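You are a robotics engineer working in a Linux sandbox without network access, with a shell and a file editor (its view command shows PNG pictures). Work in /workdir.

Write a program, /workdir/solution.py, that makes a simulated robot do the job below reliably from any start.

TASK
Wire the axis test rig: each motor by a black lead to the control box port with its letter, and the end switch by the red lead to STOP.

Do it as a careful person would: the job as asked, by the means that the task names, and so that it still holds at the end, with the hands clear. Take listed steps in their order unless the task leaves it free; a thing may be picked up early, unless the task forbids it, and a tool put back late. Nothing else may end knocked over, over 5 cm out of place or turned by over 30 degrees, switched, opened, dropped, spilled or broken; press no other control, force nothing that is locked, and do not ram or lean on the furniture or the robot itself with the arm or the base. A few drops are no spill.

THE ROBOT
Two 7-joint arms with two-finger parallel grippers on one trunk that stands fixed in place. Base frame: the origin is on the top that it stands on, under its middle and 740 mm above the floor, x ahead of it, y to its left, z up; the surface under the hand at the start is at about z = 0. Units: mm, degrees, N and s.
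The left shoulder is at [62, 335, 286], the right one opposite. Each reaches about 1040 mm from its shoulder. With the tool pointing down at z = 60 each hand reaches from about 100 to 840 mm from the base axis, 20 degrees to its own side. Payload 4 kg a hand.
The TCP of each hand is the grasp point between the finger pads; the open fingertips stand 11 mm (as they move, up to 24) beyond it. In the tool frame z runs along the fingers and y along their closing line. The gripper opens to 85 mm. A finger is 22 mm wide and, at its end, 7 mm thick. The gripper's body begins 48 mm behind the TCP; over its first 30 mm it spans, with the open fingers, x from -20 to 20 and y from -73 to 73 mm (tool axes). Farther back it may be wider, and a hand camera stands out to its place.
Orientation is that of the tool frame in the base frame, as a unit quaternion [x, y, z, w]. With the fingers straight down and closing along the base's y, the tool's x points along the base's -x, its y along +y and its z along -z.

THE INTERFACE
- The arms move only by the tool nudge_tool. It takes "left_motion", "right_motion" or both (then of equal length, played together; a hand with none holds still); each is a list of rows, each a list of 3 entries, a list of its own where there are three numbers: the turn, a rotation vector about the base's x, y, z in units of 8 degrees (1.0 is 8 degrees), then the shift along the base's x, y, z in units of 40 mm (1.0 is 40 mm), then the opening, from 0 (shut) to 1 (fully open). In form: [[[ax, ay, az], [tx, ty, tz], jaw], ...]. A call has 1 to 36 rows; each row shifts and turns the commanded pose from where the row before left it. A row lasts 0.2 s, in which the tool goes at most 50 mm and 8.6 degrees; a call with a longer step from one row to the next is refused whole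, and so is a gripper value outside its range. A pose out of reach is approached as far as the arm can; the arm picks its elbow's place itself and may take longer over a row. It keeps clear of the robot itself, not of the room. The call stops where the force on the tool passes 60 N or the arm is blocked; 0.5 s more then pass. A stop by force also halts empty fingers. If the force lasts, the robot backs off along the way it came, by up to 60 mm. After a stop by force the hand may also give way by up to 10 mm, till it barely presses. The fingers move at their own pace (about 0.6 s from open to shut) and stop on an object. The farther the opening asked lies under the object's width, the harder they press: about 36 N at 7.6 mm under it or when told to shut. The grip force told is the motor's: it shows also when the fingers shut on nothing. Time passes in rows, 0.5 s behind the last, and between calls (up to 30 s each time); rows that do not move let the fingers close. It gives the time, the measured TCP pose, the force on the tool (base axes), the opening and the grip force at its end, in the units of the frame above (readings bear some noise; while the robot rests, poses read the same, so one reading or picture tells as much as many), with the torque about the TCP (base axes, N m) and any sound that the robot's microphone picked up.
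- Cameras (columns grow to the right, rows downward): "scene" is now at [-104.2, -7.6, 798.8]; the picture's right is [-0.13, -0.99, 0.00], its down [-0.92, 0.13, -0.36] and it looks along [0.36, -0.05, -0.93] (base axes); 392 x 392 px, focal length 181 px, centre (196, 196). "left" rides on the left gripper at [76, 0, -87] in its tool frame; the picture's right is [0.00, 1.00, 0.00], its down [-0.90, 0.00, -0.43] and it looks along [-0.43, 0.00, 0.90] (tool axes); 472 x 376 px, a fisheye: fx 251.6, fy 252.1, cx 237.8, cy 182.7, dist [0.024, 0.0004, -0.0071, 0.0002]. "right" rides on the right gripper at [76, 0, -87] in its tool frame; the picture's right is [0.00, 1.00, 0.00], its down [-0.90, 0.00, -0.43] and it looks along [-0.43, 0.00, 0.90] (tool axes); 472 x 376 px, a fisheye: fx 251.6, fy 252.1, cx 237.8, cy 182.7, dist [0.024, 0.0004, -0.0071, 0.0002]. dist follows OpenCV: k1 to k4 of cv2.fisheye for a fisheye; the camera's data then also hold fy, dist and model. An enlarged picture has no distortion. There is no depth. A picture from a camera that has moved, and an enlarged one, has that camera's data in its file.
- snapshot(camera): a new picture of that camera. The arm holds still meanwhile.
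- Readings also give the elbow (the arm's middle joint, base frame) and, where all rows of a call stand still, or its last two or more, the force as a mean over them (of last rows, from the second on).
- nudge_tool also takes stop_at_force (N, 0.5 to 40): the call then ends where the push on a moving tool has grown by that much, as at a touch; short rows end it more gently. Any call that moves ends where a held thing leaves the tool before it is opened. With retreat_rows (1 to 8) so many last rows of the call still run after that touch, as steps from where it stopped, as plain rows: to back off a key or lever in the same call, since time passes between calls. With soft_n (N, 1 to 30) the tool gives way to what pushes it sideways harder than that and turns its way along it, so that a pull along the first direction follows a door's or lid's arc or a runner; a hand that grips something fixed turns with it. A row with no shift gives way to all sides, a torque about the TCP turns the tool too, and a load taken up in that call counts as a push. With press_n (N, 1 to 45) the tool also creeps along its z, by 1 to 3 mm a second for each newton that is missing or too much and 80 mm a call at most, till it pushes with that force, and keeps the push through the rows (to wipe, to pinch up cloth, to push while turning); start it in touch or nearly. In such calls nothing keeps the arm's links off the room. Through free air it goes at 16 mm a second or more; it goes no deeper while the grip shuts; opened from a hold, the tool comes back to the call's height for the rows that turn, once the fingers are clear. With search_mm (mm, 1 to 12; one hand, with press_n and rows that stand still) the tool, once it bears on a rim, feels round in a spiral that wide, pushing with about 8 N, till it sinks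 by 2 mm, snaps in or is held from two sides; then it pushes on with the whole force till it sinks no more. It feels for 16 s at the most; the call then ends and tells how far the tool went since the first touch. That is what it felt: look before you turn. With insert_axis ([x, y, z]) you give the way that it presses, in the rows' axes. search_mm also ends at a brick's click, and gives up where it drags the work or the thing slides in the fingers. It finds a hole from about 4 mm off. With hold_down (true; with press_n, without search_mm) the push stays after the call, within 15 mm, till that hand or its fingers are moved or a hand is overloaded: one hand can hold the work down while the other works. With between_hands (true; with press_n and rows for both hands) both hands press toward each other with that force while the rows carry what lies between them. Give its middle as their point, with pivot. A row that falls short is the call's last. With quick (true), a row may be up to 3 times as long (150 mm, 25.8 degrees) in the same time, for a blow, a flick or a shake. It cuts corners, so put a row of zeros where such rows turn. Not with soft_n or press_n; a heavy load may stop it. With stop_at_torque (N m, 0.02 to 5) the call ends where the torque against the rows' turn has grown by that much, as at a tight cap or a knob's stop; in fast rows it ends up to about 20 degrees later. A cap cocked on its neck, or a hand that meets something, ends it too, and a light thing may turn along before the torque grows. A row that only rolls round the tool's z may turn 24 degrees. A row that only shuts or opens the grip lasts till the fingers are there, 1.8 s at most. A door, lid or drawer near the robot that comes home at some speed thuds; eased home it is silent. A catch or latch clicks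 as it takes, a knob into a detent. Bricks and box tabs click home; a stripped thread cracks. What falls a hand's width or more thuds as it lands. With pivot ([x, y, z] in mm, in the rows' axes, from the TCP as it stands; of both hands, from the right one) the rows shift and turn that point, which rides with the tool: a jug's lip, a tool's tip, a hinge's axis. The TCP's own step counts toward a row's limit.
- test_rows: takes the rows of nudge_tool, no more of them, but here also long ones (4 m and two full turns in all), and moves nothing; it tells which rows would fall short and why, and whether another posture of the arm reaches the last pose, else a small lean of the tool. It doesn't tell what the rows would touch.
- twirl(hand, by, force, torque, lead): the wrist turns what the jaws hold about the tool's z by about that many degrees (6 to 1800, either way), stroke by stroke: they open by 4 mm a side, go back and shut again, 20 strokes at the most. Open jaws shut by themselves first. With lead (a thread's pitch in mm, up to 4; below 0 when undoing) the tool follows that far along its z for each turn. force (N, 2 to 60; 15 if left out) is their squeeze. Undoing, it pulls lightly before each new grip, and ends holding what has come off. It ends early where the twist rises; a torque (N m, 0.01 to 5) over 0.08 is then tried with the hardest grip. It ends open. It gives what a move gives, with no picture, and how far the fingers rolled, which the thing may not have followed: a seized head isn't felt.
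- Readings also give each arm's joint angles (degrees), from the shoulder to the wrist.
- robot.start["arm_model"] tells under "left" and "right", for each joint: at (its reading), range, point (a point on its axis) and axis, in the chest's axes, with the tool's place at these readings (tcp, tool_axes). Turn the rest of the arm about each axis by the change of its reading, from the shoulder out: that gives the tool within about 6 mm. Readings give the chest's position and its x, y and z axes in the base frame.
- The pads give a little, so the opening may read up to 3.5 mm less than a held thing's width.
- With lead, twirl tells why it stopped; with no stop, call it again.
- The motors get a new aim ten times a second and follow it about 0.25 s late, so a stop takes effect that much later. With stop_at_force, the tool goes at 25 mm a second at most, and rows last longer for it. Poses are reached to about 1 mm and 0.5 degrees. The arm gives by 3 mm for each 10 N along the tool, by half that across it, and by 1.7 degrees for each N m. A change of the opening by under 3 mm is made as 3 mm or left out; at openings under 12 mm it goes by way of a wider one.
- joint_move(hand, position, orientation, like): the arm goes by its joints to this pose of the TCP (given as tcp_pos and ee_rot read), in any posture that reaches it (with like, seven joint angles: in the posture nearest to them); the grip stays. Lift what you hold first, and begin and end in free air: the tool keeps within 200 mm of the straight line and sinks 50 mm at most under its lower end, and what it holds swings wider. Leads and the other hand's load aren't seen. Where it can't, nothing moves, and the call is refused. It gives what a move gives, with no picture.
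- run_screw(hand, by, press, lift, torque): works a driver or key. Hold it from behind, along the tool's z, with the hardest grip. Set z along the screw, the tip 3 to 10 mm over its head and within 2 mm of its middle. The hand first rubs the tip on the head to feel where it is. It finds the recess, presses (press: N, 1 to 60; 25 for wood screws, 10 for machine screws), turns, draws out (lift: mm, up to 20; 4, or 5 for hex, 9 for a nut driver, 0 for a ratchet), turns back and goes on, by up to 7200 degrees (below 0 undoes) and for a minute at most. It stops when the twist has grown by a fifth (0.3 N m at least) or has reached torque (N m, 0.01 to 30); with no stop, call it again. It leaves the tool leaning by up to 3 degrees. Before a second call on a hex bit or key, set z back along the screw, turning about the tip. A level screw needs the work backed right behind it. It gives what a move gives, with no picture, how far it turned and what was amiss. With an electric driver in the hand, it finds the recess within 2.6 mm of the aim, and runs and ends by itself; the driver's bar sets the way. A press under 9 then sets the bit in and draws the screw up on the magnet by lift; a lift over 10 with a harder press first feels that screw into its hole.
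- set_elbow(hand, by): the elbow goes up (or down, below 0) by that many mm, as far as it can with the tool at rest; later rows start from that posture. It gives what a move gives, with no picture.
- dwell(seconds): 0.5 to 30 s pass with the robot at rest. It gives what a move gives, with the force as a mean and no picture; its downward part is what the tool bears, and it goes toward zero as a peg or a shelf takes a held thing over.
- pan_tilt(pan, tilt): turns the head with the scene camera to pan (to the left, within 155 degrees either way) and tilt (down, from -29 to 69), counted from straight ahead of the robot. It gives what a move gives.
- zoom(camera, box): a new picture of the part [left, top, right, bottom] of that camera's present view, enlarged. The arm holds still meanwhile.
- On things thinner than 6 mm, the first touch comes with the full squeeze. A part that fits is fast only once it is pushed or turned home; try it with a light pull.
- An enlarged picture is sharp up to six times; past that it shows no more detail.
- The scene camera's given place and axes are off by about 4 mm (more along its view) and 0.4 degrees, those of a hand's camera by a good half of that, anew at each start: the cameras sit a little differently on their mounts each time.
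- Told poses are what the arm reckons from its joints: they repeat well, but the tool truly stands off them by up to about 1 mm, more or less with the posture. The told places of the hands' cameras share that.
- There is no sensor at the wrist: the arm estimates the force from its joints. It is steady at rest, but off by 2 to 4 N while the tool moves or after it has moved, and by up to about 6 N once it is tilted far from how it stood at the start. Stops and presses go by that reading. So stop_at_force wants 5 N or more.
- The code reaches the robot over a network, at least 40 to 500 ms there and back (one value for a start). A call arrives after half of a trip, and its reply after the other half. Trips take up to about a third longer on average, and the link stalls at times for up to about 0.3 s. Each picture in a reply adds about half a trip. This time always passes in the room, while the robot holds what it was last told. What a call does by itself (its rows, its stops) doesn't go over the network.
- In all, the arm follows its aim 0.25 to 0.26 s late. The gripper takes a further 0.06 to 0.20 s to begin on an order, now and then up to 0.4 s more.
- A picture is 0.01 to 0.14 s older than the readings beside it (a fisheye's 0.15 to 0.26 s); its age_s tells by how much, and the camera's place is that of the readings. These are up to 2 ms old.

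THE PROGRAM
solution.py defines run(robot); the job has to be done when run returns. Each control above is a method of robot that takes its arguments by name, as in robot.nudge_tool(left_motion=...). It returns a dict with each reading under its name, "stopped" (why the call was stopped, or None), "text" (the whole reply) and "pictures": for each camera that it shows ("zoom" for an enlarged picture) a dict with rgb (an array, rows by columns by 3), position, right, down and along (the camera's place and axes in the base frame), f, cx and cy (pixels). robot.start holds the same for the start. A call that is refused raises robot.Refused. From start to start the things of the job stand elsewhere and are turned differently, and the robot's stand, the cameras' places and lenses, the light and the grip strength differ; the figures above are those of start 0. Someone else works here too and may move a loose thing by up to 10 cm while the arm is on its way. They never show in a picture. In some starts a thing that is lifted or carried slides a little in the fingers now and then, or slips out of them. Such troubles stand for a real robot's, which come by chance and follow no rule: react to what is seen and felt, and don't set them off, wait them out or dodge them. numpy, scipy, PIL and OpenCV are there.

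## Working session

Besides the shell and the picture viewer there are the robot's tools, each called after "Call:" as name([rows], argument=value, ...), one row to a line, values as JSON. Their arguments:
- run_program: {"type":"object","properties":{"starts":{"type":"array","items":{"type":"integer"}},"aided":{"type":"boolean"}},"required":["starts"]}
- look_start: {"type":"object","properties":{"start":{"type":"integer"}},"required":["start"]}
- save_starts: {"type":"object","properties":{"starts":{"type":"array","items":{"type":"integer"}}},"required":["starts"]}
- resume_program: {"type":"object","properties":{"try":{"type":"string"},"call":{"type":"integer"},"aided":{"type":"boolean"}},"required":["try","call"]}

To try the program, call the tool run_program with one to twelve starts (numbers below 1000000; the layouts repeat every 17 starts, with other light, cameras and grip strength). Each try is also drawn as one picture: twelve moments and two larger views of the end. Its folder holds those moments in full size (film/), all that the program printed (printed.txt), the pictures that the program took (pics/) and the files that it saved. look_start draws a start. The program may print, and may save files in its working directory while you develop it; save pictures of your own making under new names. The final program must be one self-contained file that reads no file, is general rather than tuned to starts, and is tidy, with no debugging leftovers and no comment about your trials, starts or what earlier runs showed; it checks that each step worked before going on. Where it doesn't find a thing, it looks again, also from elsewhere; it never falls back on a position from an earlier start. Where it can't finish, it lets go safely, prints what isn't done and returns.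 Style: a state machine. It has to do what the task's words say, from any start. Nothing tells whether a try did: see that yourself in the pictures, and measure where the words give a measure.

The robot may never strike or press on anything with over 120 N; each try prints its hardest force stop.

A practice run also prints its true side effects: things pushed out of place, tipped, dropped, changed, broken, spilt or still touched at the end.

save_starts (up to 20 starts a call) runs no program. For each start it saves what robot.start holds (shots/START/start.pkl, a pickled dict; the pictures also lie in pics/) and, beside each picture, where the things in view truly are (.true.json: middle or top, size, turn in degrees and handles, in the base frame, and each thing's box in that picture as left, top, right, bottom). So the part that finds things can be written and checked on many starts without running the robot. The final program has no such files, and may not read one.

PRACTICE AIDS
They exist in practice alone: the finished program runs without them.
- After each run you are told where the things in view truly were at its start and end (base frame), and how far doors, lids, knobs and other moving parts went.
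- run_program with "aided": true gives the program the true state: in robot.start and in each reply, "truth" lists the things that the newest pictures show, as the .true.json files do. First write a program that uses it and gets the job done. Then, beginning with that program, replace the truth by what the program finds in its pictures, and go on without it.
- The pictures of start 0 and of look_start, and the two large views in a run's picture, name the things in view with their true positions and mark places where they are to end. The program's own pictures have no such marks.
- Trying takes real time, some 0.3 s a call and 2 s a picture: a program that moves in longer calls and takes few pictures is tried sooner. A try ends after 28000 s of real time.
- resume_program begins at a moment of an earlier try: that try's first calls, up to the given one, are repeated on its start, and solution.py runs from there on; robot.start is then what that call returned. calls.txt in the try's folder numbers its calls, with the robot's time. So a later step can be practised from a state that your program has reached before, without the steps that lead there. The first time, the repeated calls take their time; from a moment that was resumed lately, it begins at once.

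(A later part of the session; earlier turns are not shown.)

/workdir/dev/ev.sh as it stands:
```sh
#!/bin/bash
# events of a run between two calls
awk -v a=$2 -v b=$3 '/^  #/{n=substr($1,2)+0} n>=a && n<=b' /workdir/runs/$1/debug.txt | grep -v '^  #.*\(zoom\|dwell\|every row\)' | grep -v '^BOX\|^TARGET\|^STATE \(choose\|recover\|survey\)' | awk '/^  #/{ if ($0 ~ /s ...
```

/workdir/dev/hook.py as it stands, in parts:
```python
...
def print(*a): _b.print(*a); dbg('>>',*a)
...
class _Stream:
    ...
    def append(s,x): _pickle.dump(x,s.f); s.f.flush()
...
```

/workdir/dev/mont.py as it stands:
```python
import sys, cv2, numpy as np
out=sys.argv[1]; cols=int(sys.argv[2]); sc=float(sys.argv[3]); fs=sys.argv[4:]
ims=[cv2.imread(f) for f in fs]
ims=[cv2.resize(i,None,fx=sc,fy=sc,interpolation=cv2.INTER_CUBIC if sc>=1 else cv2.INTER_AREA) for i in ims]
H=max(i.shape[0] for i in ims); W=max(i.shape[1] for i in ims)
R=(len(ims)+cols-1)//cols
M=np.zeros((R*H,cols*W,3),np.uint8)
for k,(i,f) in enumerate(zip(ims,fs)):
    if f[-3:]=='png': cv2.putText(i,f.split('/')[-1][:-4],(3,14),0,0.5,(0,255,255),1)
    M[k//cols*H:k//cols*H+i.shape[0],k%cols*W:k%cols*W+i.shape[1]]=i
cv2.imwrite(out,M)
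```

```bash
cd /workdir; dev/ev.sh 036_start128 1400 1492 220
```

```text
STATE carry
STATE aim_plug
FIT held ('left',) [59. 46. 63.] [-3.1 0.3 -1.1] [ 0.1 -9. -10.6]
SLOTSCORE 0.9821306
SLOT [ 0.5 -2. -0. ]
STATE insert
START [ 1.9 -0.3 -12. ] [ 0. -0.4 -0.1]
 #1410 nudge l {'stop_at_force': 6} t3339.4 p[310.2, -58.5, 107.5] F[-0.2, -1.7, -0.7] w16.0 q[35, 47, -41, 89, 32, 67, 168] ['stopped in row 3 (left hand): the force on the tool changed by as much']
TOUCH [ 1. -0.6 -7.8]
PUSH 12 0 False [ 0.8 -0.7 -7.9] False
 #1412 nudge l {'press_n': 18, 'search_mm': 3.5} t3350.2 p[314.1, -60.8, 107.3] F[0.6, -1.1, 1.3] w16.0 q[34, 48, -42, 87, 31, 68, 169] ['the left tool went since the first touch: [4.2, -2.0, -0.3]', 'stopped in row 10 (
PUSH 18 0 True [-2.4 2.4 -8.2] False
PUSH 18 0 False [-2.5 2.2 -7.8] False
PUSH 25 0 False [-2.6 2.1 -7.7] False
PUSH 25 3 False [-2.4 1.8 -6.8] False
PUSH 25 -6 False [-2.8 1.5 -6.8] False
PUSH 25 9 False [-3.2 2.5 -6.3] False
PUSH 25 -12 False [-2.6 1.1 -6.8] False
PUSH 25 6 False [-2.8 2. -6.1] False
STATE aim_plug
FIT held ('left',) [56. 39. 75.] [ 8.4 0.8 -0.8] [ -0.6 -20.4 -0.3]
SLOTSCORE 0.5794389
STATE sweep
 #1427 nudge l {'stop_at_force': 5} t3387.6 p[322.7, -89.8, 102.4] F[-0.5, -1.1, 1.0] w16.0 q[45, 65, -40, 55, 30, 100, 175] ['stopped in row 5 (left hand): the force on the tool changed by as much']
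STATE aim_plug
FIT held ('left',) [31. 19. 44.] [-5.3 -0.8 2.4] [-1.4 28.6 -4.3]
SLOTSCORE -0.09041112
STATE sweep
 #1433 nudge l {'stop_at_force': 5} t3401.5 p[318.6, -73.5, 102.3] F[-2.3, -2.1, 0.2] w16.0 q[43, 63, -40, 60, 30, 98, 174] ['stopped in row 14 (left hand): the force on the tool changed by as muc']
STATE aim_plug
FIT held ('left',) [12. 16. 44.] [-4.6 -0.6 2.3] [-2.1 31. -4.7]
SLOTSCORE 0.10291511
STATE sweep
 #1439 nudge l {'stop_at_force': 5} t3414.9 p[318.3, -73.3, 103.0] F[1.8, -4.5, 1.0] w16.0 q[43, 63, -40, 59, 30, 98, 174] ['stopped in row 13 (left hand): the force on the tool changed by as muc']
STATE aim_plug
FIT held ('left',) [31. 18. 45.] [-4.7 -0.4 5.2] [-3.8 30.1 2.5]
SLOTSCORE -0.11392633
STATE sweep
STATE aim_plug
FIT held ('left',) [18. 20. 45.] [-5.2 -0. 2. ] [-4. 29.9 -6.1]
SLOTSCORE -0.11237253
STATE insert
START [ 6.1 -1.5 -10.1] [-0.1 -0.5 0.4]
 #1453 nudge l {'stop_at_force': 6} t3443.1 p[318.8, -73.6, 102.0] F[3.5, -4.4, 1.9] w16.0 q[42, 64, -42, 60, 32, 98, 173] ['stopped in row 3 (left hand): the force on the tool changed by as much']
TOUCH [ 2.9 -0.6 -8. ]
PUSH 12 0 False [ 2.8 -0.6 -8. ] False
PUSH 18 0 True [ 2.1 -1.7 -7.6] False
PUSH 18 0 False [ 1.6 -1.3 -7.4] False
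PUSH 25 0 False [ 1.4 -1.4 -7.4] False
PUSH 25 3 False [ 0.9 -0. -7. ] False
PUSH 25 -6 False [ 0.9 -1.9 -6.7] False
PUSH 25 9 False [ 0.6 1.6 -5.9] False
PUSH 25 -12 False [ 0.2 -2.5 -5.5] False
PUSH 25 6 False [ 0.1 -0.8 -5.7] False
PUSH 32 0 False [-1.7 -0.6 -5. ] False
PUSH 39 0 False [-5.2 -0.8 -1.4] False
PUSH 45 0 False [-6.5 -0.9 1.7] False
>> insert: the plug does not go in
 #1471 nudge l {'stop_at_force': 9} t3511.7 p[317.1, -218.2, 186.9] F[-0.7, 1.5, -2.6] w16.0 q[36, 37, -35, 91, 14, 34, 93] ['stopped in row 16 (left hand): the force on the tool changed by as muc']
STATE lay_down
 #1474 nudge l {'stop_at_force': 9} t3521.8 p[286.9, -395.6, 185.1] F[0.2, -2.5, -1.6] w16.0 q[54, 47, -21, 79, -10, 15, 44] ['stopped in row 10 (left hand): the force on the tool changed by as muc']
>> lay_down: the left arm did not arrive (stopped in row 10 (left hand): the force on the tool changed by as much as was asked; the commanded pose now lies on the row's line, as far along as the tool got)
STATE lay_down
 #1477 nudge l {'stop_at_force': 9} t3525.2 p[285.8, -405.4, 183.9] F[-0.9, -0.1, -1.2] w16.0 q[55, 48, -22, 78, -11, 14, 41] ['stopped in row 2 (left hand): the force on the tool changed by as much']
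>> lay_down: the left arm did not arrive (stopped in row 2 (left hand): the force on the tool changed by as much as was asked; the commanded pose now lies on the row's line, as far along as the tool got)
STATE lay_down
 #1480 nudge l {'stop_at_force': 9} t3533.0 p[281.6, -425.9, 100.3] F[1.3, -1.8, 1.1] w16.0 q[53, 59, -27, 79, -10, 2, 42] ['stopped in row 7 (left hand): the force on the tool changed by as much']
>> lay_down: the left arm did not arrive (stopped in row 7 (left hand): the force on the tool changed by as much as was asked; the commanded pose now lies on the row's line, as far along as the tool got)
```

```bash
cd /workdir; dev/ev.sh 036_start145 822 912 200; echo ......; dev/ev.sh 036_start145 1128 1205 200
```

```text
STATE carry
DROP [ 428.6 -394.4 195. ]
STATE aim_plug
FIT held ('right',) [48. 26. 66.] [ 2. 0.2 -2.4] [ 2.7 -30.9 0.8]
SLOTSCORE 0.98984414
SLOT [-0.5 0. -0. ]
STATE insert
START [ 5.7 0.4 -10.8] [-0.1 -0.3 0.3]
 #838 nudge r {'stop_at_force': 6} t2266.3 p[334.8, -285.3, 90.7] F[0.4, 0.7, -1.9] w16.1 q[-19, 32, -3, 123, -29, 49, 160] ['stopped in row 3 (right hand): the force on the tool changed by as muc']
TOUCH [ 5.6 -0. -7.9]
PUSH 12 0 False [ 4. 0.4 -7.9] False
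PUSH 18 0 True [ -7.1 2.3 -11.7] False
PUSH 18 0 False [ -7.5 2.5 -11.7] False
PUSH 25 0 False [-10.2 2.6 -10.6] False
PUSH 25 3 False [-10.1 3.4 -10.3] False
PUSH 25 -6 False [-10. 1.2 -10.4] False
PUSH 25 9 False [-9.7 4.5 -9.9] False
PUSH 25 -12 False [-10. -0.4 -10.2] False
PUSH 25 6 False [ -9.9 2.2 -10. ] False
PUSH 32 0 False [-10.3 2.1 -9.8] False
PUSH 39 0 False [-10.4 1.9 -9.4] False
PUSH 45 0 False [-10.7 1.7 -9. ] False
STATE aim_plug
FIT held ('right',) [24. 8. 13.] [-0.5 -0.6 0. ] [-0.7 0.4 0. ]
SLOTSCORE 0.010643828
STATE sweep
 #858 nudge r {'stop_at_force': 5} t2334.2 p[346.0, -300.7, 85.7] F[-1.0, -0.3, -1.6] w16.1 q[-23, 34, -6, 120, -25, 50, 157] ['stopped in row 6 (right hand): the force on the tool changed by as muc']
STATE aim_plug
FIT held ('right',) [ 3. 3. 23.] [ 3.5 2.2 -1.3] [ 1.8 17.7 -0.3]
SLOTSCORE -0.06471623
STATE sweep
 #864 nudge r {'stop_at_force': 5} t2350.5 p[340.7, -295.3, 85.5] F[1.3, 0.7, -2.2] w16.1 q[-24, 34, -8, 121, -25, 49, 157] ['stopped in row 17 (right hand): the force on the tool changed by as mu']
STATE aim_plug
FIT held ('right',) [ 3. 23. 22.] [-1.1 2.5 -1. ] [ 1.3 9.3 -0.2]
SLOTSCORE -0.03370259
STATE sweep
STATE aim_plug
FIT held ('right',) [22. 5. 17.] [ 0.1 -0.1 0. ] [-0.1 -0. -0. ]
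SLOTSCORE 0.1994143
STATE sweep
STATE aim_plug
FIT held ('right',) [24. 4. 21.] [ 0. -0.2 -0. ] [-0. 0. -0.]
SLOTSCORE 0.043094568
STATE insert
START [ 6.4 1.1 -9.9] [-0.1 0. 0.1]
 #884 nudge r {'stop_at_force': 6} t2399.6 p[336.6, -285.8, 85.7] F[0.6, -0.1, -1.8] w16.1 q[-24, 34, -10, 123, -25, 47, 156] ['stopped in row 3 (right hand): the force on the tool changed by as muc']
TOUCH [ 2.1 0.6 -4.1]
PUSH 12 0 False [ 1.8 0.6 -4. ] False
PUSH 18 0 False [ 1.5 0.7 -4. ] False
PUSH 25 0 False [-0.5 0.9 -3.1] False
PUSH 25 3 False [-0. 1.7 -2.5] False
PUSH 25 -6 False [-1. 1. -3.] False
PUSH 25 9 False [ 0.3 2.3 -2.1] False
PUSH 25 -12 False [-0.7 -0.2 -3.3] False
PUSH 25 6 False [-0.1 0.9 -2.7] False
PUSH 32 0 False [-0.1 0.9 -2.6] False
PUSH 39 0 False [-0.1 0.8 -2.6] False
PUSH 45 0 False [-0. 1. -2.6] False
STATE aim_plug
FIT held ('right',) [19. -3. 19.] [-0. -0. -0.] [ 0. -0. 0.]
>> aim_plug: the plug is not to be made out in the fingers
STATE lay_down
LAID [460. 150. 14.1] False
......
STATE carry
DROP [ 379.8 -421. 195. ]
STATE aim_plug
FIT held ('right',) [60. 37. 36.] [ 0. -0.2 -0. ] [ 0.1 0.3 -0.1]
SLOTSCORE 0.99050534
SLOT [-0.4 0.1 -0. ]
STATE insert
START [ -1.1 0.4 -11.6] [ 0.1 -0.1 0.1]
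 #1146 nudge r {'stop_at_force': 6} t3152.2 p[329.6, -269.1, 101.9] F[1.8, -0.4, 2.0] w16.1 q[-4, 19, -27, 134, 28, 30, 74] ['stopped in row 3 (right hand): the force on the tool changed by as muc']
TOUCH [-0.9 1.1 -7.3]
PUSH 12 0 False [-0.8 1.2 -6.8] False
PUSH 18 0 True [-4.5 0.4 -3.7] False
PUSH 18 0 False [-4.3 0.4 -3.2] False
PUSH 25 0 False [-4.4 0.8 -2. ] False
PUSH 25 3 False [-4.6 1.1 -1.6] False
PUSH 25 -6 False [-4.8 -0.3 -0.9] False
PUSH 25 9 False [-4.5 0.5 -0.1] False
PUSH 25 -12 False [-4.2 -0.2 1.3] False
PUSH 25 6 False [-4.2 -0.1 1.8] False
PUSH 32 0 False [-4.3 0.3 2. ] False
PUSH 39 0 False [-4.3 0.6 2.2] False
PUSH 45 0 False [-4.3 0.2 3. ] False
STATE aim_plug
FIT held ('right',) [41. 37. 40.] [-0.1 0.1 -0.1] [ 0.1 0.1 -0. ]
SLOTSCORE 0.9911538
SLOT [-0.8 0.6 -0. ]
STATE insert
START [ -2. 0.8 -11.9] [-0. 0.1 0.1]
 #1168 nudge r {'stop_at_force': 6} t3224.5 p[328.3, -269.2, 96.1] F[1.1, -0.8, -0.4] w16.1 q[-4, 20, -27, 135, 29, 29, 72] ['stopped in row 3 (right hand): the force on the tool changed by as muc']
TOUCH [-0.5 0.1 -1.5]
PUSH 12 0 False [-0.7 0.4 -1.2] False
PUSH 18 0 False [-0.5 0.4 -1.2] False
PUSH 25 0 False [-0.7 0.2 -1.1] False
PUSH 25 3 False [-0.8 0.2 -1.1] False
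PUSH 25 -6 False [-0.8 0. -1. ] False
PUSH 25 9 False [-1. 0.2 -1. ] False
PUSH 25 -12 False [-1.1 -0.2 -0.8] False
PUSH 25 6 False [-0.8 -0.1 -0.8] False
PUSH 32 0 False [-0.7 -0.1 -0.8] False
PUSH 39 0 False [-0.7 -0.1 -0.7] False
PUSH 45 0 False [ 0.3 -0.2 7. ] False
>> insert: the plug does not go in
STATE lay_down
LAID [490. 120. 15.3] False
 #1195 nudge r t3340.9 p[379.6, -500.8, 340.0] F[0.8, -0.6, -2.3] w28.1 q[-41, 8, -14, 92, 1, 80, 72] ['heard: thud']
PLUGS []
STATE search
```

```bash
cd /workdir; cat dev/dn.py | head -30; ls runs/036_start128/v*_14[0-9][0-9].jpg runs/036_start128/v*_15[0-4][0-9].jpg; python dev/dn.py 036_start128 1400 1452 5
```

```text
# dn.py run first last : debug views whose call number lies in the range
import sys,re,subprocess,glob,cv2,numpy as np
run,a,b=sys.argv[1],int(sys.argv[2]),int(sys.argv[3]); cols=int(sys.argv[4]) if len(sys.argv)>4 else 6
fs=sorted(glob.glob(f'/workdir/runs/{run}/v*.jpg'))
fs=[f for f in fs if '_' in f.split('/')[-1] and a<=int(f.split('_')[-1][:-4])<=b] if '_' in fs[0].split('/')[-1] else fs[a:b]
subprocess.run(['python','/workdir/dev/mont.py','/workdir/dev/a.png',str(cols),'1']+fs)
runs/036_start128/v144_1406.jpg
runs/036_start128/v145_1424.jpg
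runs/036_start128/v146_1425.jpg
runs/036_start128/v147_1430.jpg
runs/036_start128/v148_1431.jpg
runs/036_start128/v149_1436.jpg
runs/036_start128/v150_1437.jpg
runs/036_start128/v151_1442.jpg
runs/036_start128/v152_1443.jpg
runs/036_start128/v153_1448.jpg
runs/036_start128/v154_1449.jpg
runs/036_start128/v155_1496.jpg
runs/036_start128/v156_1496.jpgls: cannot access 'runs/036_start128/v*_15[0-4][0-9].jpg': No such file or directory
```

View /workdir/dev/a.png

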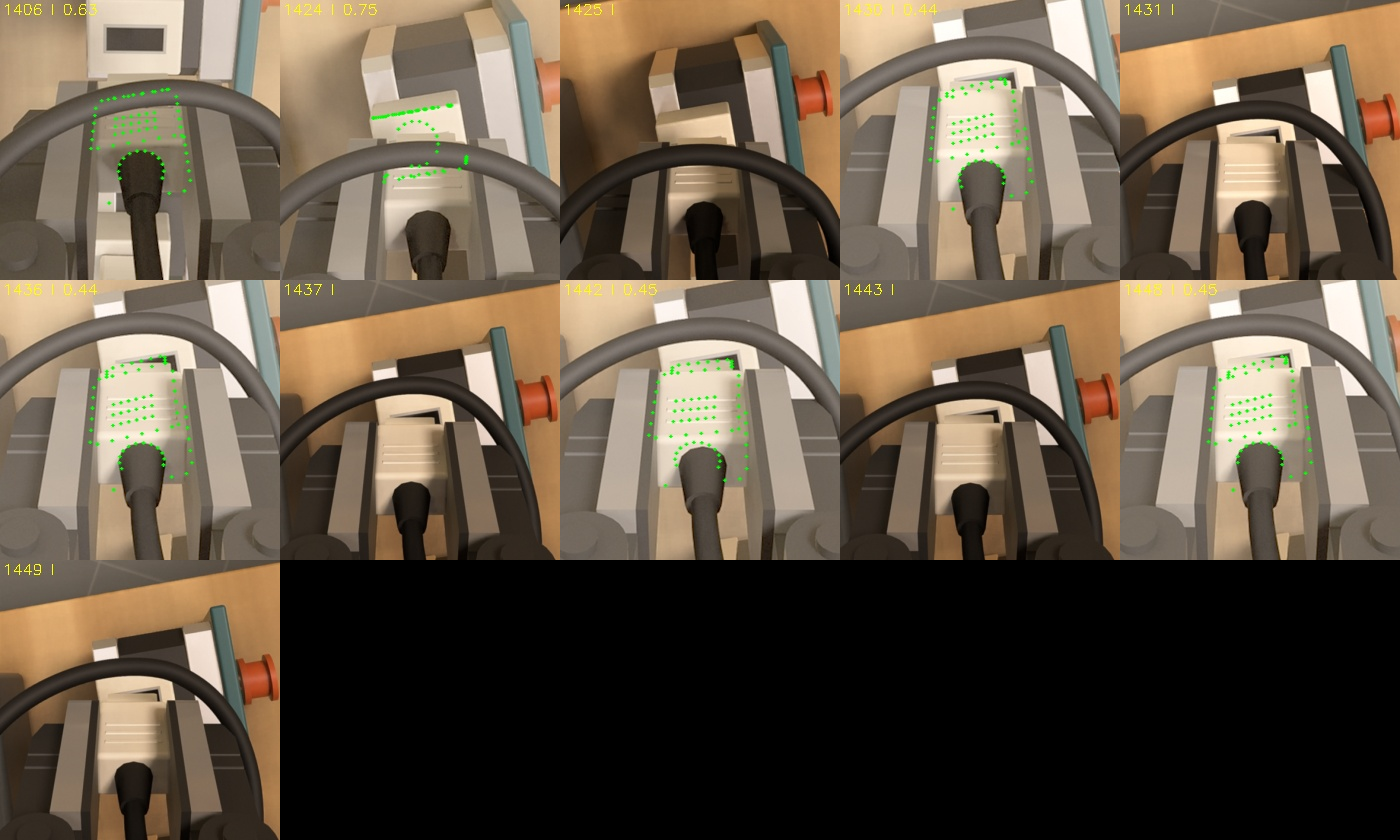

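```bash
cd /workdir; cat src/57_held.py; sed -n 1,172p src/55_plug.py | grep -n "def \|^[A-Z_]* =" 
```

```text
# ---------------------------------------------------------------- a plug in the fingers
# A plug's grip frame is its own frame, rolled so that y lies along the fingers' closing line.

RIBS = (-10, -13, -16)  # along the body's wide faces
BOOT_RADIUS = 3.8


class HeldShape:
    """The edges of a plug between two fingers, in its grip frame, and how well pictures show them."""

    def __init__(self, colour, roll):
        self.tint = {"white": (0.3, 0.3, 0.4), "red": (1.4, -1, 0)}[colour]
        order = [1, 0, 2] if roll else [0, 1, 2]
        (x, y, _), (tx, ty, _), _ = (half[order] for _, half, _ in plug_boxes(colour))
        self.solids = [(step((0, 0, -BODY / 2)), np.array([x, y, BODY / 2]) - 0.3),
                       (step((0, 0, TONGUE / 2 - 0.7)), np.array([tx, ty, TONGUE / 2 - 0.7]) - 0.1),
                       (step((0, 0, -BODY - BOOT / 2)), np.array([2.8, 2.8, BOOT / 2]))]
        # Each edge: its ends, the way out, its radius, its weight, and the side that has the plug's colour.
        edges = []
        for s in (-1, 1):
            for z, end in ((-1.2, 1), (1.2 - BODY, -1)):
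                edges.append(((s * (x - 1.2), 1.5 - y, z), (s * (x - 1.2), y - 1.5, z), (s, 0, end), 1.2, 1, 1))
            edges += [((s * (tx - .8), 1 - ty, TONGUE), (s * (tx - .8), ty - 1, TONGUE), (s, 0, 1), 0, 1, 1),
                      ((s * tx, 1 - ty, 0), (s * tx, ty - 1, 0), (s, 0, 1), 0, 0.5, 0)]
            edges += [((s * x, -3.5, z), (s * x, 3.5, z), (s, 0, 0), 0, 0.7, 0) for z in RIBS if not roll]
            for t in (-1, 1):
                corner = s * (x - 1.2), t * (y - 1.4)
                edges += [((*corner, -2), (*corner, 2 - BODY), (s, t, 0), 1.2, 0.3, 1),
                          ((s * tx, t * ty, 1), (s * tx, t * ty, TONGUE - 2), (s, t, 0), 0, 0.3, 1)]
        rows = [[*point, *unit(np.subtract(b, a)), *out, *rest]
                for a, b, out, *rest in edges for point in np.linspace(a, b, 6)]
        rows += [[BOOT_RADIUS * c, BOOT_RADIUS * s, -BODY, -s, c, 0, c, s, -1, 0, 1, -1]
                 for c, s, _ in map(heading, range(0, 360, 20))]
        self.lines = np.split(np.array(rows), [3, 6, 9, 10, 11], 1)
        self.face = np.array([[x, t * (y - 2), z] for z in (-2, -5, -8, -11.5, -14.5, -18) for t in (-1, 0, 1)])
        self.boot = np.array([[0, t, z] for t in (-1, 1) for z in (-26, -28)])

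    def maps(self, picture, distance, blur):
        """Two images: how clearly an edge runs through each pixel, whatever its contrast (xx, xy and yy
        parts); and which way the plug's colour grows there (x and y), with that colour's strength."""
        mm = picture.f / distance
        logs = cv2.GaussianBlur(np.log(picture.rgb + 15), (0, 0), 0.17 * mm)
        tint = logs @ self.tint
        dy, dx = np.gradient(np.dstack([logs, tint, tint]) * mm, axis=(0, 1))
        edges = np.dstack([(dx * dx).mean(-1), (dx * dy).mean(-1), (dy * dy).mean(-1)])
        power = cv2.dilate(edges[..., :1] + edges[..., 2:], disc(1.4 * mm))[..., None] + 0.06 ** 2
        slope = np.dstack([dx[..., 3], dy[..., 3]]) * np.hypot(dx[..., 3:4], dy[..., 3:4])
        return [cv2.GaussianBlur(np.float32(image), (0, 0), blur * mm)
                for image in (edges / power, np.dstack([slope / power, tint]))]

    def likeness(self, picture, maps, poses):
        """How well a picture shows the plug at each of many poses."""
        spots, along, out, radius, weight, side = self.lines
        eye = apply(inv(poses), picture.eye[None])
        normal = unit(np.cross(along, spots - eye))
        outward = (normal * out * np.where(side < 0, [1, 1, 0], 1)).sum(-1, keepdims=True)
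        points = spots + radius * normal * np.clip(outward, -1, 1)
        points[..., 2:] += 0.5 * (norm(out, axis=1, keepdims=True) == 1) * np.sign(eye[..., 2:] - spots[:, 2:])
        hidden = np.any([hidden_by(*solid, eye, spots + (radius + 0.15) * out) for solid in self.solids], axis=0)
        world = apply(poses, points)
        across = picture.project(apply(poses, points + normal * np.sign(outward))) - picture.project(world)
        u, v = np.moveaxis(unit(across), -1, 0)
        (xx, xy, yy), (x, y, _) = (np.moveaxis(picture.sample(world, image), -1, 0) for image in maps)
        wrong = np.maximum((x * u + y * v) * side[:, 0], 0) * ((np.abs(outward) > 0.99) | (side < 0))[..., 0]
        found = 1.3 * (xx * u * u + 2 * xy * u * v + yy * v * v) - 0.3 * (xx + yy) - 0.5 * wrong
        weight = weight[:, 0] * ~hidden
        face, boot = (picture.sample(apply(poses, points), maps[1])[..., 2] for points in (self.face, self.boot))
        contrast = ramp(face[:, -9:] - np.median(boot, axis=1, keepdims=True), 0.1, 0.5).mean(1)
        uneven = ramp(np.ptp(face, axis=1), 0.3, 0.9)
        return ((found - 0.05) * weight).sum(1) / (0.5 * weight.sum(1) + 25) + 0.4 * contrast - 0.15 * uneven


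def fit_held(pictures, colour, roll, guess, spread):
    """The grip frame that best fits the pictures, within a spread (mm and degrees) round a guess, and its score.

    It holds for the first picture; each other one may be a little out of place."""
    shape = HeldShape(colour, roll)
    spread = np.r_[spread, [1.8] * 3 * (len(pictures) - 1)]

    def poses(changes):
        T = np.tile(np.eye(4), (changes.shape[1], 1, 1))
        T[:, :3, :3] = Rotation.from_rotvec(changes[3:6].T, degrees=True).as_matrix()
        T[:, :3, 3] = changes[:3].T
        each = np.repeat((guess @ T)[None], len(pictures), 0)
        each[1:, :, :3, 3] += np.swapaxes(changes[6:].reshape(-1, 3, len(T)), 1, 2)
        return each

    def scores(changes):
        return np.mean([shape.likeness(*view) for view in zip(pictures, maps, poses(changes))], axis=0)

    best = np.zeros(len(spread))
    for blur, reach in ((0.5, spread), (0.15, np.minimum(spread, np.r_[1.5, 1.5, 1.5, 6, 6, 6, spread[6:] / 2]))):
        maps = [shape.maps(picture, norm(picture.eye - guess[:3, 3]), blur) for picture in pictures]
        best = optimize.differential_evolution(
            lambda changes: 0.02 * ((changes.T / spread) ** 2).sum(1) - scores(changes),
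            np.c_[best - reach, best + reach], x0=best, popsize=250 // len(spread), maxiter=60, tol=0.002, seed=0,
            strategy="currenttobest1bin", recombination=0.9, mutation=(0.4, 0.9),
            vectorized=True, updating="deferred", polish=False).x
    return poses(best[:, None])[0, 0], scores(best[:, None])[0]


def hanging_marks(picture, other, colour, distance):
    """How much each pixel looks like a plug or a red cord that the other picture of the same view lacks."""
    mm = picture.f / distance
    own, then = (cv2.GaussianBlur(p.rgb, (0, 0), 0.8) for p in (picture, other))
    if colour == "red":
        marks = ramp(redness(own), 0.17, 0.35) * ramp(redness(own) - redness(then), 0.1, 0.25)
    else:
        blue = np.log(own[..., 2] + 8)
        gain = np.minimum(cv2.morphologyEx(blue, cv2.MORPH_TOPHAT, disc(30 * mm)), blue - np.log(then[..., 2] + 8))
        marks = ramp(cv2.morphologyEx(gain, cv2.MORPH_OPEN, disc(5 * mm)), 0.1, 0.3)
    for ball, radius in zip(picture.balls, np.tile(RADII, 2)):
        along = (ball - picture.eye) @ picture.pose[:3, 2]
        size = picture.f * (radius + 10) * norm(ball - picture.eye) / max(along, 50) ** 2
        cv2.circle(marks, picture.project(ball).astype(int).tolist(), int(size), 0, -1)
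    return cv2.blur(marks, (int(7 * mm) | 1,) * 2)


def measure_hang(pictures, points, colour):
    """How far the far end of a lead hangs below the point that it hangs from; 0 if it doesn't show.

    The two pictures are of one view, with the lead moved from the first point to the second between them."""
    depths = np.arange(40, 345, 4)
    found = []
    for picture, other, point in zip(pictures, pictures[::-1], points):
        marks = hanging_marks(picture, other, colour, norm(point - 150 * UP - picture.eye))
        across = unit(np.cross(point - picture.eye, UP))
        spots = point + np.arange(-80, 81, 3)[:, None] * across - depths[:, None, None] * UP
        seen = (picture.sample(spots, marks) * picture.sees(spots, 4)).max(1)
        found.append(depths[seen >= max(0.3, 0.7 * seen.max())].max(initial=0))
    return np.mean(found) if min(found) else max(found)

6:CORD = 320.0  # its length
7:THICK = 11.0
8:WIDE = {"white": 16.0, "red": 13.0}
9:CORD_COLOUR = {"white": "black", "red": "red"}
19:    def middle(self):
22:    def lies_like(self, other):
26:def find_plugs(view, colour, least=0.35):
53:def plug_boxes(colour):
62:def outline(picture, T, colour):
85:def plug_chance(picture, points, normals):
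98:def edge_gaps(picture, chance, points, normals, reach):
106:def fit_plug(pictures, colour, guess, spread, reach=4.0):
142:def set_down(plug, eye):
150:def spot_plug(picture, plug):
157:def measure_plug(pictures, spotted):
```

```bash
cd /workdir; cat > dev/t46.py <<'E'
import glob,re,numpy as np
rows=[]
for f in sorted(glob.glob('runs/03[46]_*/debug.txt')):
    n=0;cur=None;miss=0;st=''
    for l in open(f):
        if l.startswith('  #'): n=int(l.split()[0][1:])
        if l.startswith('STATE'):
            st=l.split()[1]
            if st=='carry': miss=0
            if cur and 'ins' in cur and st!='insert':
                cur['ok']=st=='release'; rows.append(cur); cur=None; miss+=1
            if st=='insert' and cur: cur['ins']=1
        if l.startswith('FIT held') and st=='aim_plug':
            v=re.findall(r'\[([^\]]*)\]',l); v=[np.array(x.split(),float) for x in v]
            cur=dict(run=f[5:17],n=n,s=v[0],d=v[1],r=v[2],miss=miss,push=0,search=0)
        if l.startswith('PUSH') and cur: cur['push']+=1; cur['search']|='True [' in l
print(len(rows))
for k in range(3):
    R=[r for r in rows if r['miss']==0 and r['s'].argmax()==k]
    print(k,len(R),sum(r['ok'] for r in R),'search',sum(r['search'] for r in R))
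for r in rows:
    if not r['ok'] or r['miss'] or r['s'].argmax()==2 or r['s'].max()<62: print(r['run'],r['n'],'m',r['miss'],r['s'],r['d'],r['r'],r['push'],r['search'],r['ok'])
E
python dev/t46.py
```

```text
176
0 163 157 search 19
1 4 3 search 1
2 5 0 search 3
034_start102 266 m 0 [80. 69. 68.] [-0.1  0.  -0. ] [ 0.1 -0.  -0.1] 9 1 False
034_start103 273 m 0 [49. 32. 29.] [ 0. -0.  0.] [ 0.  0. -0.] 6 0 True
034_start103 1314 m 0 [82. 74. 72.] [-0.5  0.   0. ] [-0.1  0.2  0. ] 7 1 False
034_start103 1443 m 0 [82. 73. 72.] [-0.1 -0.1 -0. ] [ 0.  -0.   0.1] 6 0 False
034_start105 670 m 0 [72. 67. 65.] [ 0. -0. -0.] [ 0.1  0.1 -0. ] 12 1 False
034_start108 484 m 0 [55. 37. 68.] [-7.2 -0.5  2.9] [ -0.  -10.9   5.1] 10 0 False
034_start109 852 m 0 [56. 31. 70.] [ 3.2 -0.3 -0.7] [  1.2 -31.5  -0.8] 3 1 False
036_start121 820 m 0 [56. 45. 44.] [-0. -0. -0.] [-0.   0.2 -0. ] 2 0 True
036_start126 848 m 0 [72. 82. 82.] [ 2.6 -0.1  0.8] [ 0.5  6.7 -1. ] 8 0 False
036_start126 866 m 1 [92. 84. 82.] [ 0.1  0.  -0.2] [0.1 0.4 0. ] 0 0 False
036_start128 403 m 0 [54. 29. 27.] [ 0.  0. -0.] [0. 0. 0.] 2 0 True
036_start128 1016 m 0 [72. 67. 64.] [ 0.2 -0.   0.1] [-0.2 -0.1  0.1] 12 1 False
036_start128 1406 m 0 [59. 46. 63.] [-3.1  0.3 -1.1] [  0.1  -9.  -10.6] 9 1 False
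036_start128 1448 m 1 [18. 20. 45.] [-5.2 -0.   2. ] [-4.  29.9 -6.1] 12 1 False
036_start137 225 m 0 [59. 42. 35.] [ 0.1 -0.1  0. ] [-0.1  0.2  0. ] 4 1 True
036_start137 573 m 0 [57. 32. 71.] [-4.2  0.9  1.9] [ -1.9 -34.4  -3.1] 9 0 False
036_start137 664 m 0 [52. 31. 47.] [-0.  0. -0.] [0.  0.1 0. ] 2 0 True
036_start145 833 m 0 [48. 26. 66.] [ 2.   0.2 -2.4] [  2.7 -30.9   0.8] 12 1 False
036_start145 879 m 1 [24.  4. 21.] [ 0.  -0.2 -0. ] [-0.  0. -0.] 11 0 False
036_start145 1141 m 0 [60. 37. 36.] [ 0.  -0.2 -0. ] [ 0.1  0.3 -0.1] 12 1 False
036_start145 1163 m 1 [41. 37. 40.] [-0.1  0.1 -0.1] [ 0.1  0.1 -0. ] 11 0 False
```

```bash
cd /workdir; f(){ ls runs/$1/v*_$2.jpg | head -1; }; python dev/mont.py dev/a.png 5 1 $(f 034_start108 484) $(f 034_start109 852) $(f 036_start137 573) $(f 036_start145 833) $(f 036_start145 1141) $(f 036_start145 1163) $(f 036_start126 848) $(f 034_start102 266) $(f 034_start103 1314) $(f 034_start103 1443) $(f 034_start105 670) $(f 036_start128 1016) $(f 034_start103 273) $(f 036_start137 664) $(f 036_start128 403)
```

```text
(no output)
```

View /workdir/dev/a.png

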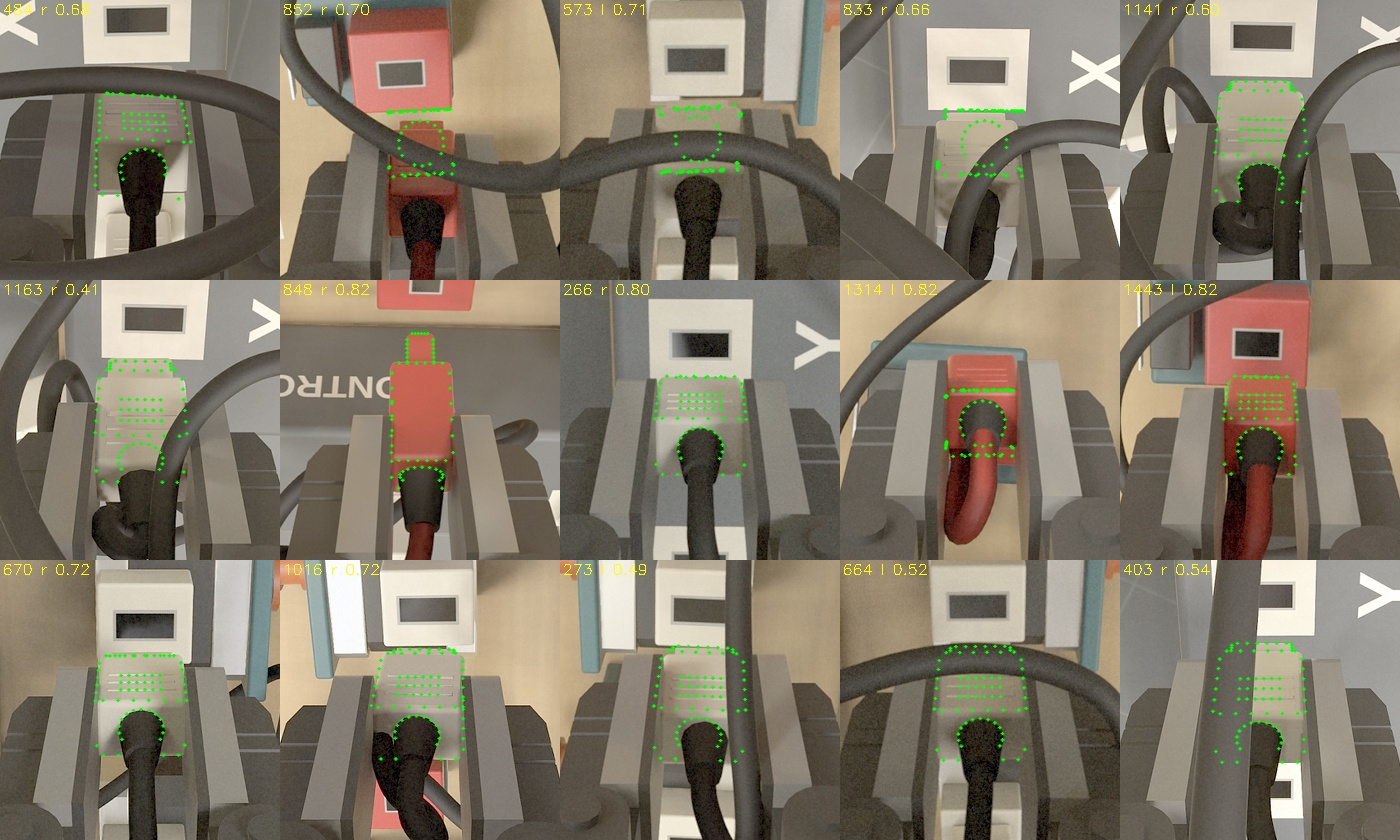

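```bash
cd /workdir; cat > dev/t47.py <<'E'
import glob,re,numpy as np
rows=[]
for f in sorted(glob.glob('runs/03[46]_*/debug.txt')):
    n=0;st='';k=0;cur=None
    for l in open(f):
        if l.startswith('  #'): n=int(l.split()[0][1:])
        if l.startswith('STATE'):
            st=l.split()[1]; k=0
            if cur and 'res' not in cur and (st in('release','recover','regrip') or (st=='aim_plug' and cur.get('ins'))): cur['res']=st
            if cur and st=='insert': cur['ins']=1
        if l.startswith('FIT held') and st=='hand_over':
            v=re.findall(r'\[([^\]]*)\]',l); v=[np.array(x.split(),float) for x in v]
            k+=1
            if k==2: cur=dict(run=f[5:17],n=n,s=v[0],d=v[1],r=v[2]); rows.append(cur)
print(len(rows))
for k in range(3):
    R=[r for r in rows if r['s'].argmax()==k]
    print(k,len(R),sum(r.get('res')=='release' for r in R))
for r in rows:
    if r['s'].argmax()==2 or r.get('res')!='release': print(r['run'],r['n'],r['s'],r['d'],r['r'],r.get('res'))
E
python dev/t47.py
```

```text
178
0 0 0
1 167 153
2 11 7
034_start102 174 [59. 72. 74.] [ 1.3 -0.5  1. ] [-0.3  1.2  8.2] release
034_start102 249 [66. 74. 73.] [-0.3 -0.6  0.6] [-0.3  1.1  0.1] recover
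034_start103 1292 [75. 80. 81.] [-2.5 -0.4 -0.1] [ 0.1 -6.2  1.8] recover
034_start103 1434 [75. 83. 83.] [1.6 0.  1.5] [-0.7  5.8  2.3] recover
034_start104 1026 [75. 85. 87.] [ 0.4 -0.1  1.3] [-1.   2.4 -6.4] release
034_start105 660 [73. 77. 75.] [ 0.3 -0.3  0.3] [0.8 0.4 0.1] recover
034_start108 321 [74. 77. 74.] [-0.   0.1  0.3] [-0.  -0.2 -0. ] recover
034_start108 455 [61. 70. 69.] [-0.9  0.3  0. ] [ 1.7 -0.6 -0.4] recover
034_start109 248 [68. 77. 78.] [-0.3  0.  -0.1] [-0.4  0.3  5.2] release
034_start109 836 [72. 86. 84.] [ 0.2 -0.2 -0.4] [0.2 2.7 0.3] recover
034_start111 257 [65. 71. 75.] [ 2.2 -0.2  0.8] [0.4 5.9 2.4] release
036_start119 247 [63. 70. 75.] [4.4 0.5 1.3] [-0.3 10.6  3. ] release
036_start119 655 [35. 70. 73.] [3.8 0.9 4.8] [-4.5  3.4  1.5] release
036_start126 832 [50. 66. 64.] [-0.6  0.4 -1.6] [ 0.2 -0.3 -0.2] aim_plug
036_start128 824 [55. 57. 52.] [-0.3 -0.   0.9] [ 0.4 -0.2  0.1] recover
036_start128 1007 [39. 72. 70.] [1.  0.6 3.4] [-1.9 -2.4  2. ] regrip
036_start128 1109 [61. 67. 69.] [ 2.5 -0.1  1.1] [-1.6  9.3 -1. ] release
036_start128 1396 [74. 78. 76.] [-0.6 -0.1  0.1] [ 0.6 -0.3 -0.3] aim_plug
036_start128 1905 [63. 67. 68.] [ 2.9 -0.1  2.4] [ 0.3 10.3 -0.2] recover
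036_start128 2059 [58. 65. 71.] [3.2 0.  1.2] [-0.3  9.1  0.8] recover
036_start128 2137 [66. 76. 74.] [-0.6  0.1 -0.5] [ 0.1  0.1 -1. ] recover
036_start128 2200 [58. 73. 71.] [2.4 0.  1.5] [0.1 8.2 1.1] recover
036_start137 563 [76. 79. 77.] [-0.4 -0.4 -0.2] [ 0.1 -0.   0.5] recover
036_start145 816 [73. 76. 74.] [0.4 0.  0.2] [-0.2  0.  -0. ] aim_plug
036_start145 1124 [58. 67. 76.] [ 6.4 -0.   0.6] [ 0.2 17.1  0.1] aim_plug
```

```bash
cd /workdir; for r in runs/036_*; do awk -v r=$r '/^BOX/{b=$0; if(p){print r, s, "|", last, "->", b; p=0}; last=b} /^STRETCH/{p=1; s=substr($0,1,60)}' $r/debug.txt; done | sed 's/np.float64//g; s/array//g; s/  */ /g; s/runs.036_start//; s/\(\.[0-9]\)[0-9]*/\1/g; s/[()]//g' | cut -c1-150; grep -n "^  #14\(69\|7[0-9]\|8[0-9]\) " runs/036_start128/debug.txt | cut -c1-150
```

```text
122 STRETCH 348.6 [-1.3 -1. 1.7] None | BOX [1.2, 2.5], 2.2 -> BOX [3.2, 4.5], 2.2
126 STRETCH 303.1 [-5.6 1.1 0.1] None | BOX [-2.1, -2.2], -0.7 -> BOX [-2.1, -2.2], -0.7
128 STRETCH 335.2 [-3.7 -3.6 -2. ] None | BOX [2.4, 2.3], -1.5 -> BOX [1.1, 4.1], -2.5
128 STRETCH 233.6 [ 1. 3.1 -1.1] stopped in row 1 | BOX [1.1, 4.1], -2.5 -> BOX [1.1, 4.1], -2.5
128 STRETCH 257.1 [ 3.8 0.6 -1.6] stopped in row 7 | BOX [0.4, 2.3], -1.5 -> BOX [3.1, 4.1], -2.5
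128 STRETCH 333.1 [ 2.1 -1.6 -3.2] None | BOX [3.1, 4.1], -2.5 -> BOX [1.1, 4.1], -2.5
128 STRETCH 214.1 [-2.9 1.7 -0.5] stopped in row 3 | BOX [ -59. , -171.5], -44.5 -> BOX [-1.2, 2.5], -1.4
128 STRETCH 271.7 [-0.9 -2.8 0. ] stopped in row 34 | BOX [-1.2, 2.5], -1.4 -> BOX [-1.2, 2.5], -1.4
128 STRETCH 346.6 [ 0.1 -0.6 -2.3] None | BOX [-1.2, 2.5], -1.4 -> BOX [-1.2, 2.5], -1.4
128 STRETCH 338.2 [-0.9 -1. -2. ] None | BOX [-1.2, 2.5], -1.4 -> BOX [-1.2, 2.5], -1.4
128 STRETCH 327.9 [ 2.1 -1.1 -0.8] None | BOX [-1.2, 2.5], -1.4 -> BOX [-1.2, 2.5], -1.4
128 STRETCH 352.6 [ 1. -3.3 -2.1] None | BOX [-1.2, 2.5], -1.4 -> BOX [-1.2, 2.5], -1.4
128 STRETCH 328.5 [ 0.2 -2.6 -1.7] None | BOX [-1.2, 2.5], -1.4 -> BOX [-1.2, 2.5], -1.4
128 STRETCH 328.5 [ 1.3 -1.2 -1.4] None | BOX [-1.2, 2.5], -1.4 -> BOX [-1.2, 2.5], -1.4
128 STRETCH 333.2 [ 0.6 -5.5 -2.8] stopped in row 20 | BOX [-1.2, 2.5], -1.4 -> BOX [-1.2, 2.5], -1.4
128 STRETCH 317.9 [-0.6 -4.2 -3.4] stopped in row 1 | BOX [-2.5, 4.2], -3.4 -> BOX [-1.8, 4.3], -2.4
136 STRETCH 211.7 [ 2.5 -2.1 0.4] stopped in row 1 | BOX [2.7, 5.9], -1.7 -> BOX [-1.2, 1.5], 1.2
136 STRETCH 312.4 [-1. -0.7 -0.1] None | BOX [-1.2, 1.5], 1.2 -> BOX [2.7, 5.9], -1.7
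136 STRETCH 310.1 [-0.1 -1.1 0.6] None | BOX [2.7, 5.9], -1.7 -> BOX [-1.2, 1.5], 1.2
137 STRETCH 321.6 [-1.1 3.1 -3.9] None | BOX [-0.6, -1.5], 0.6 -> BOX [3.3, 5.2], -3.3
137 STRETCH 326.4 [ 0.4 6.2 -3.4] None | BOX [3.3, 3.9], -3.4 -> BOX [3.3, 5.9], -3.4
1968:  #1469 nudge l  t3498.2 p[315.9, -74.5, 90.9] F[7.9, -11.7, 5.1] w16.0 q[42, 64, -42, 61, 32, 96, 171] 
1969:  #1470 nudge l {'stop_at_force': 9} t3501.8 p[315.9, -66.5, 118.8] F[-1.0, -3.3, -1.7] w16.0 q[41, 62, -43, 60, 31, 100, 173] 
1972:  #1471 nudge l {'stop_at_force': 9} t3511.7 p[317.1, -218.2, 186.9] F[-0.7, 1.5, -2.6] w16.0 q[36, 37, -35, 91, 14, 34, 93] ['stopped in row 16 
1974:  #1472 test left every row is in reach
1975:  #1473 nudge l {'stop_at_force': 6} t3513.3 p[316.3, -218.1, 188.7] F[-0.9, 1.4, -3.4] w16.0 q[36, 37, -35, 91, 14, 34, 93] 
1976:  #1474 nudge l {'stop_at_force': 9} t3521.8 p[286.9, -395.6, 185.1] F[0.2, -2.5, -1.6] w16.0 q[54, 47, -21, 79, -10, 15, 44] ['stopped in row 10
1980:  #1475 test left every row is in reach
1981:  #1476 nudge l {'stop_at_force': 6} t3523.5 p[286.8, -394.6, 189.2] F[-0.5, -0.5, -3.3] w16.0 q[54, 47, -21, 79, -10, 16, 43] 
1982:  #1477 nudge l {'stop_at_force': 9} t3525.2 p[285.8, -405.4, 183.9] F[-0.9, -0.1, -1.2] w16.0 q[55, 48, -22, 78, -11, 14, 41] ['stopped in row 2
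1986:  #1478 test left every row is in reach
1987:  #1479 nudge l {'stop_at_force': 6} t3527.1 p[284.8, -403.8, 188.5] F[-1.9, 1.3, -2.0] w16.0 q[55, 48, -22, 78, -11, 15, 41] 
1988:  #1480 nudge l {'stop_at_force': 9} t3533.0 p[281.6, -425.9, 100.3] F[1.3, -1.8, 1.1] w16.0 q[53, 59, -27, 79, -10, 2, 42] ['stopped in row 7 (l
1991:  #1481 nudge l {'stop_at_force': 6} t3534.0 p[281.3, -425.4, 100.5] F[1.2, -2.1, 1.6] w16.0 q[53, 59, -27, 79, -10, 1, 42] 
1992:  #1482 nudge l  t3535.1 p[277.8, -425.3, 99.6] F[-1.9, -2.1, 1.6] w27.2 q[53, 59, -27, 79, -10, 1, 42] 
1993:  #1483 test left every row is in reach
1994:  #1484 nudge l {'stop_at_force': 9} t3538.6 p[280.1, -379.7, 137.9] F[0.6, -1.2, -3.1] w27.6 q[48, 52, -30, 88, -10, 0, 42] 
1995:  #1485 test left every row is in reach
1996:  #1486 nudge l {'stop_at_force': 6} t3545.4 p[279.8, -379.3, 279.5] F[3.3, -0.8, -3.1] w27.6 q[51, 38, -25, 81, -11, 19, 35] 
1997:  #1487 test left every row is in reach
1998:  #1488 nudge l  t3551.3 p[380.6, 499.6, 340.5] F[2.0, -0.3, 0.7] w27.6 q[-10, 7, 20, 93, -3, 81, -14] 
1999:  #1489 nudge l  t3553.5 p[380.5, 499.9, 340.4] F[0.9, 0.0, 0.1] w85.2 q[-11, 7, 20, 93, -3, 81, -14] 
```

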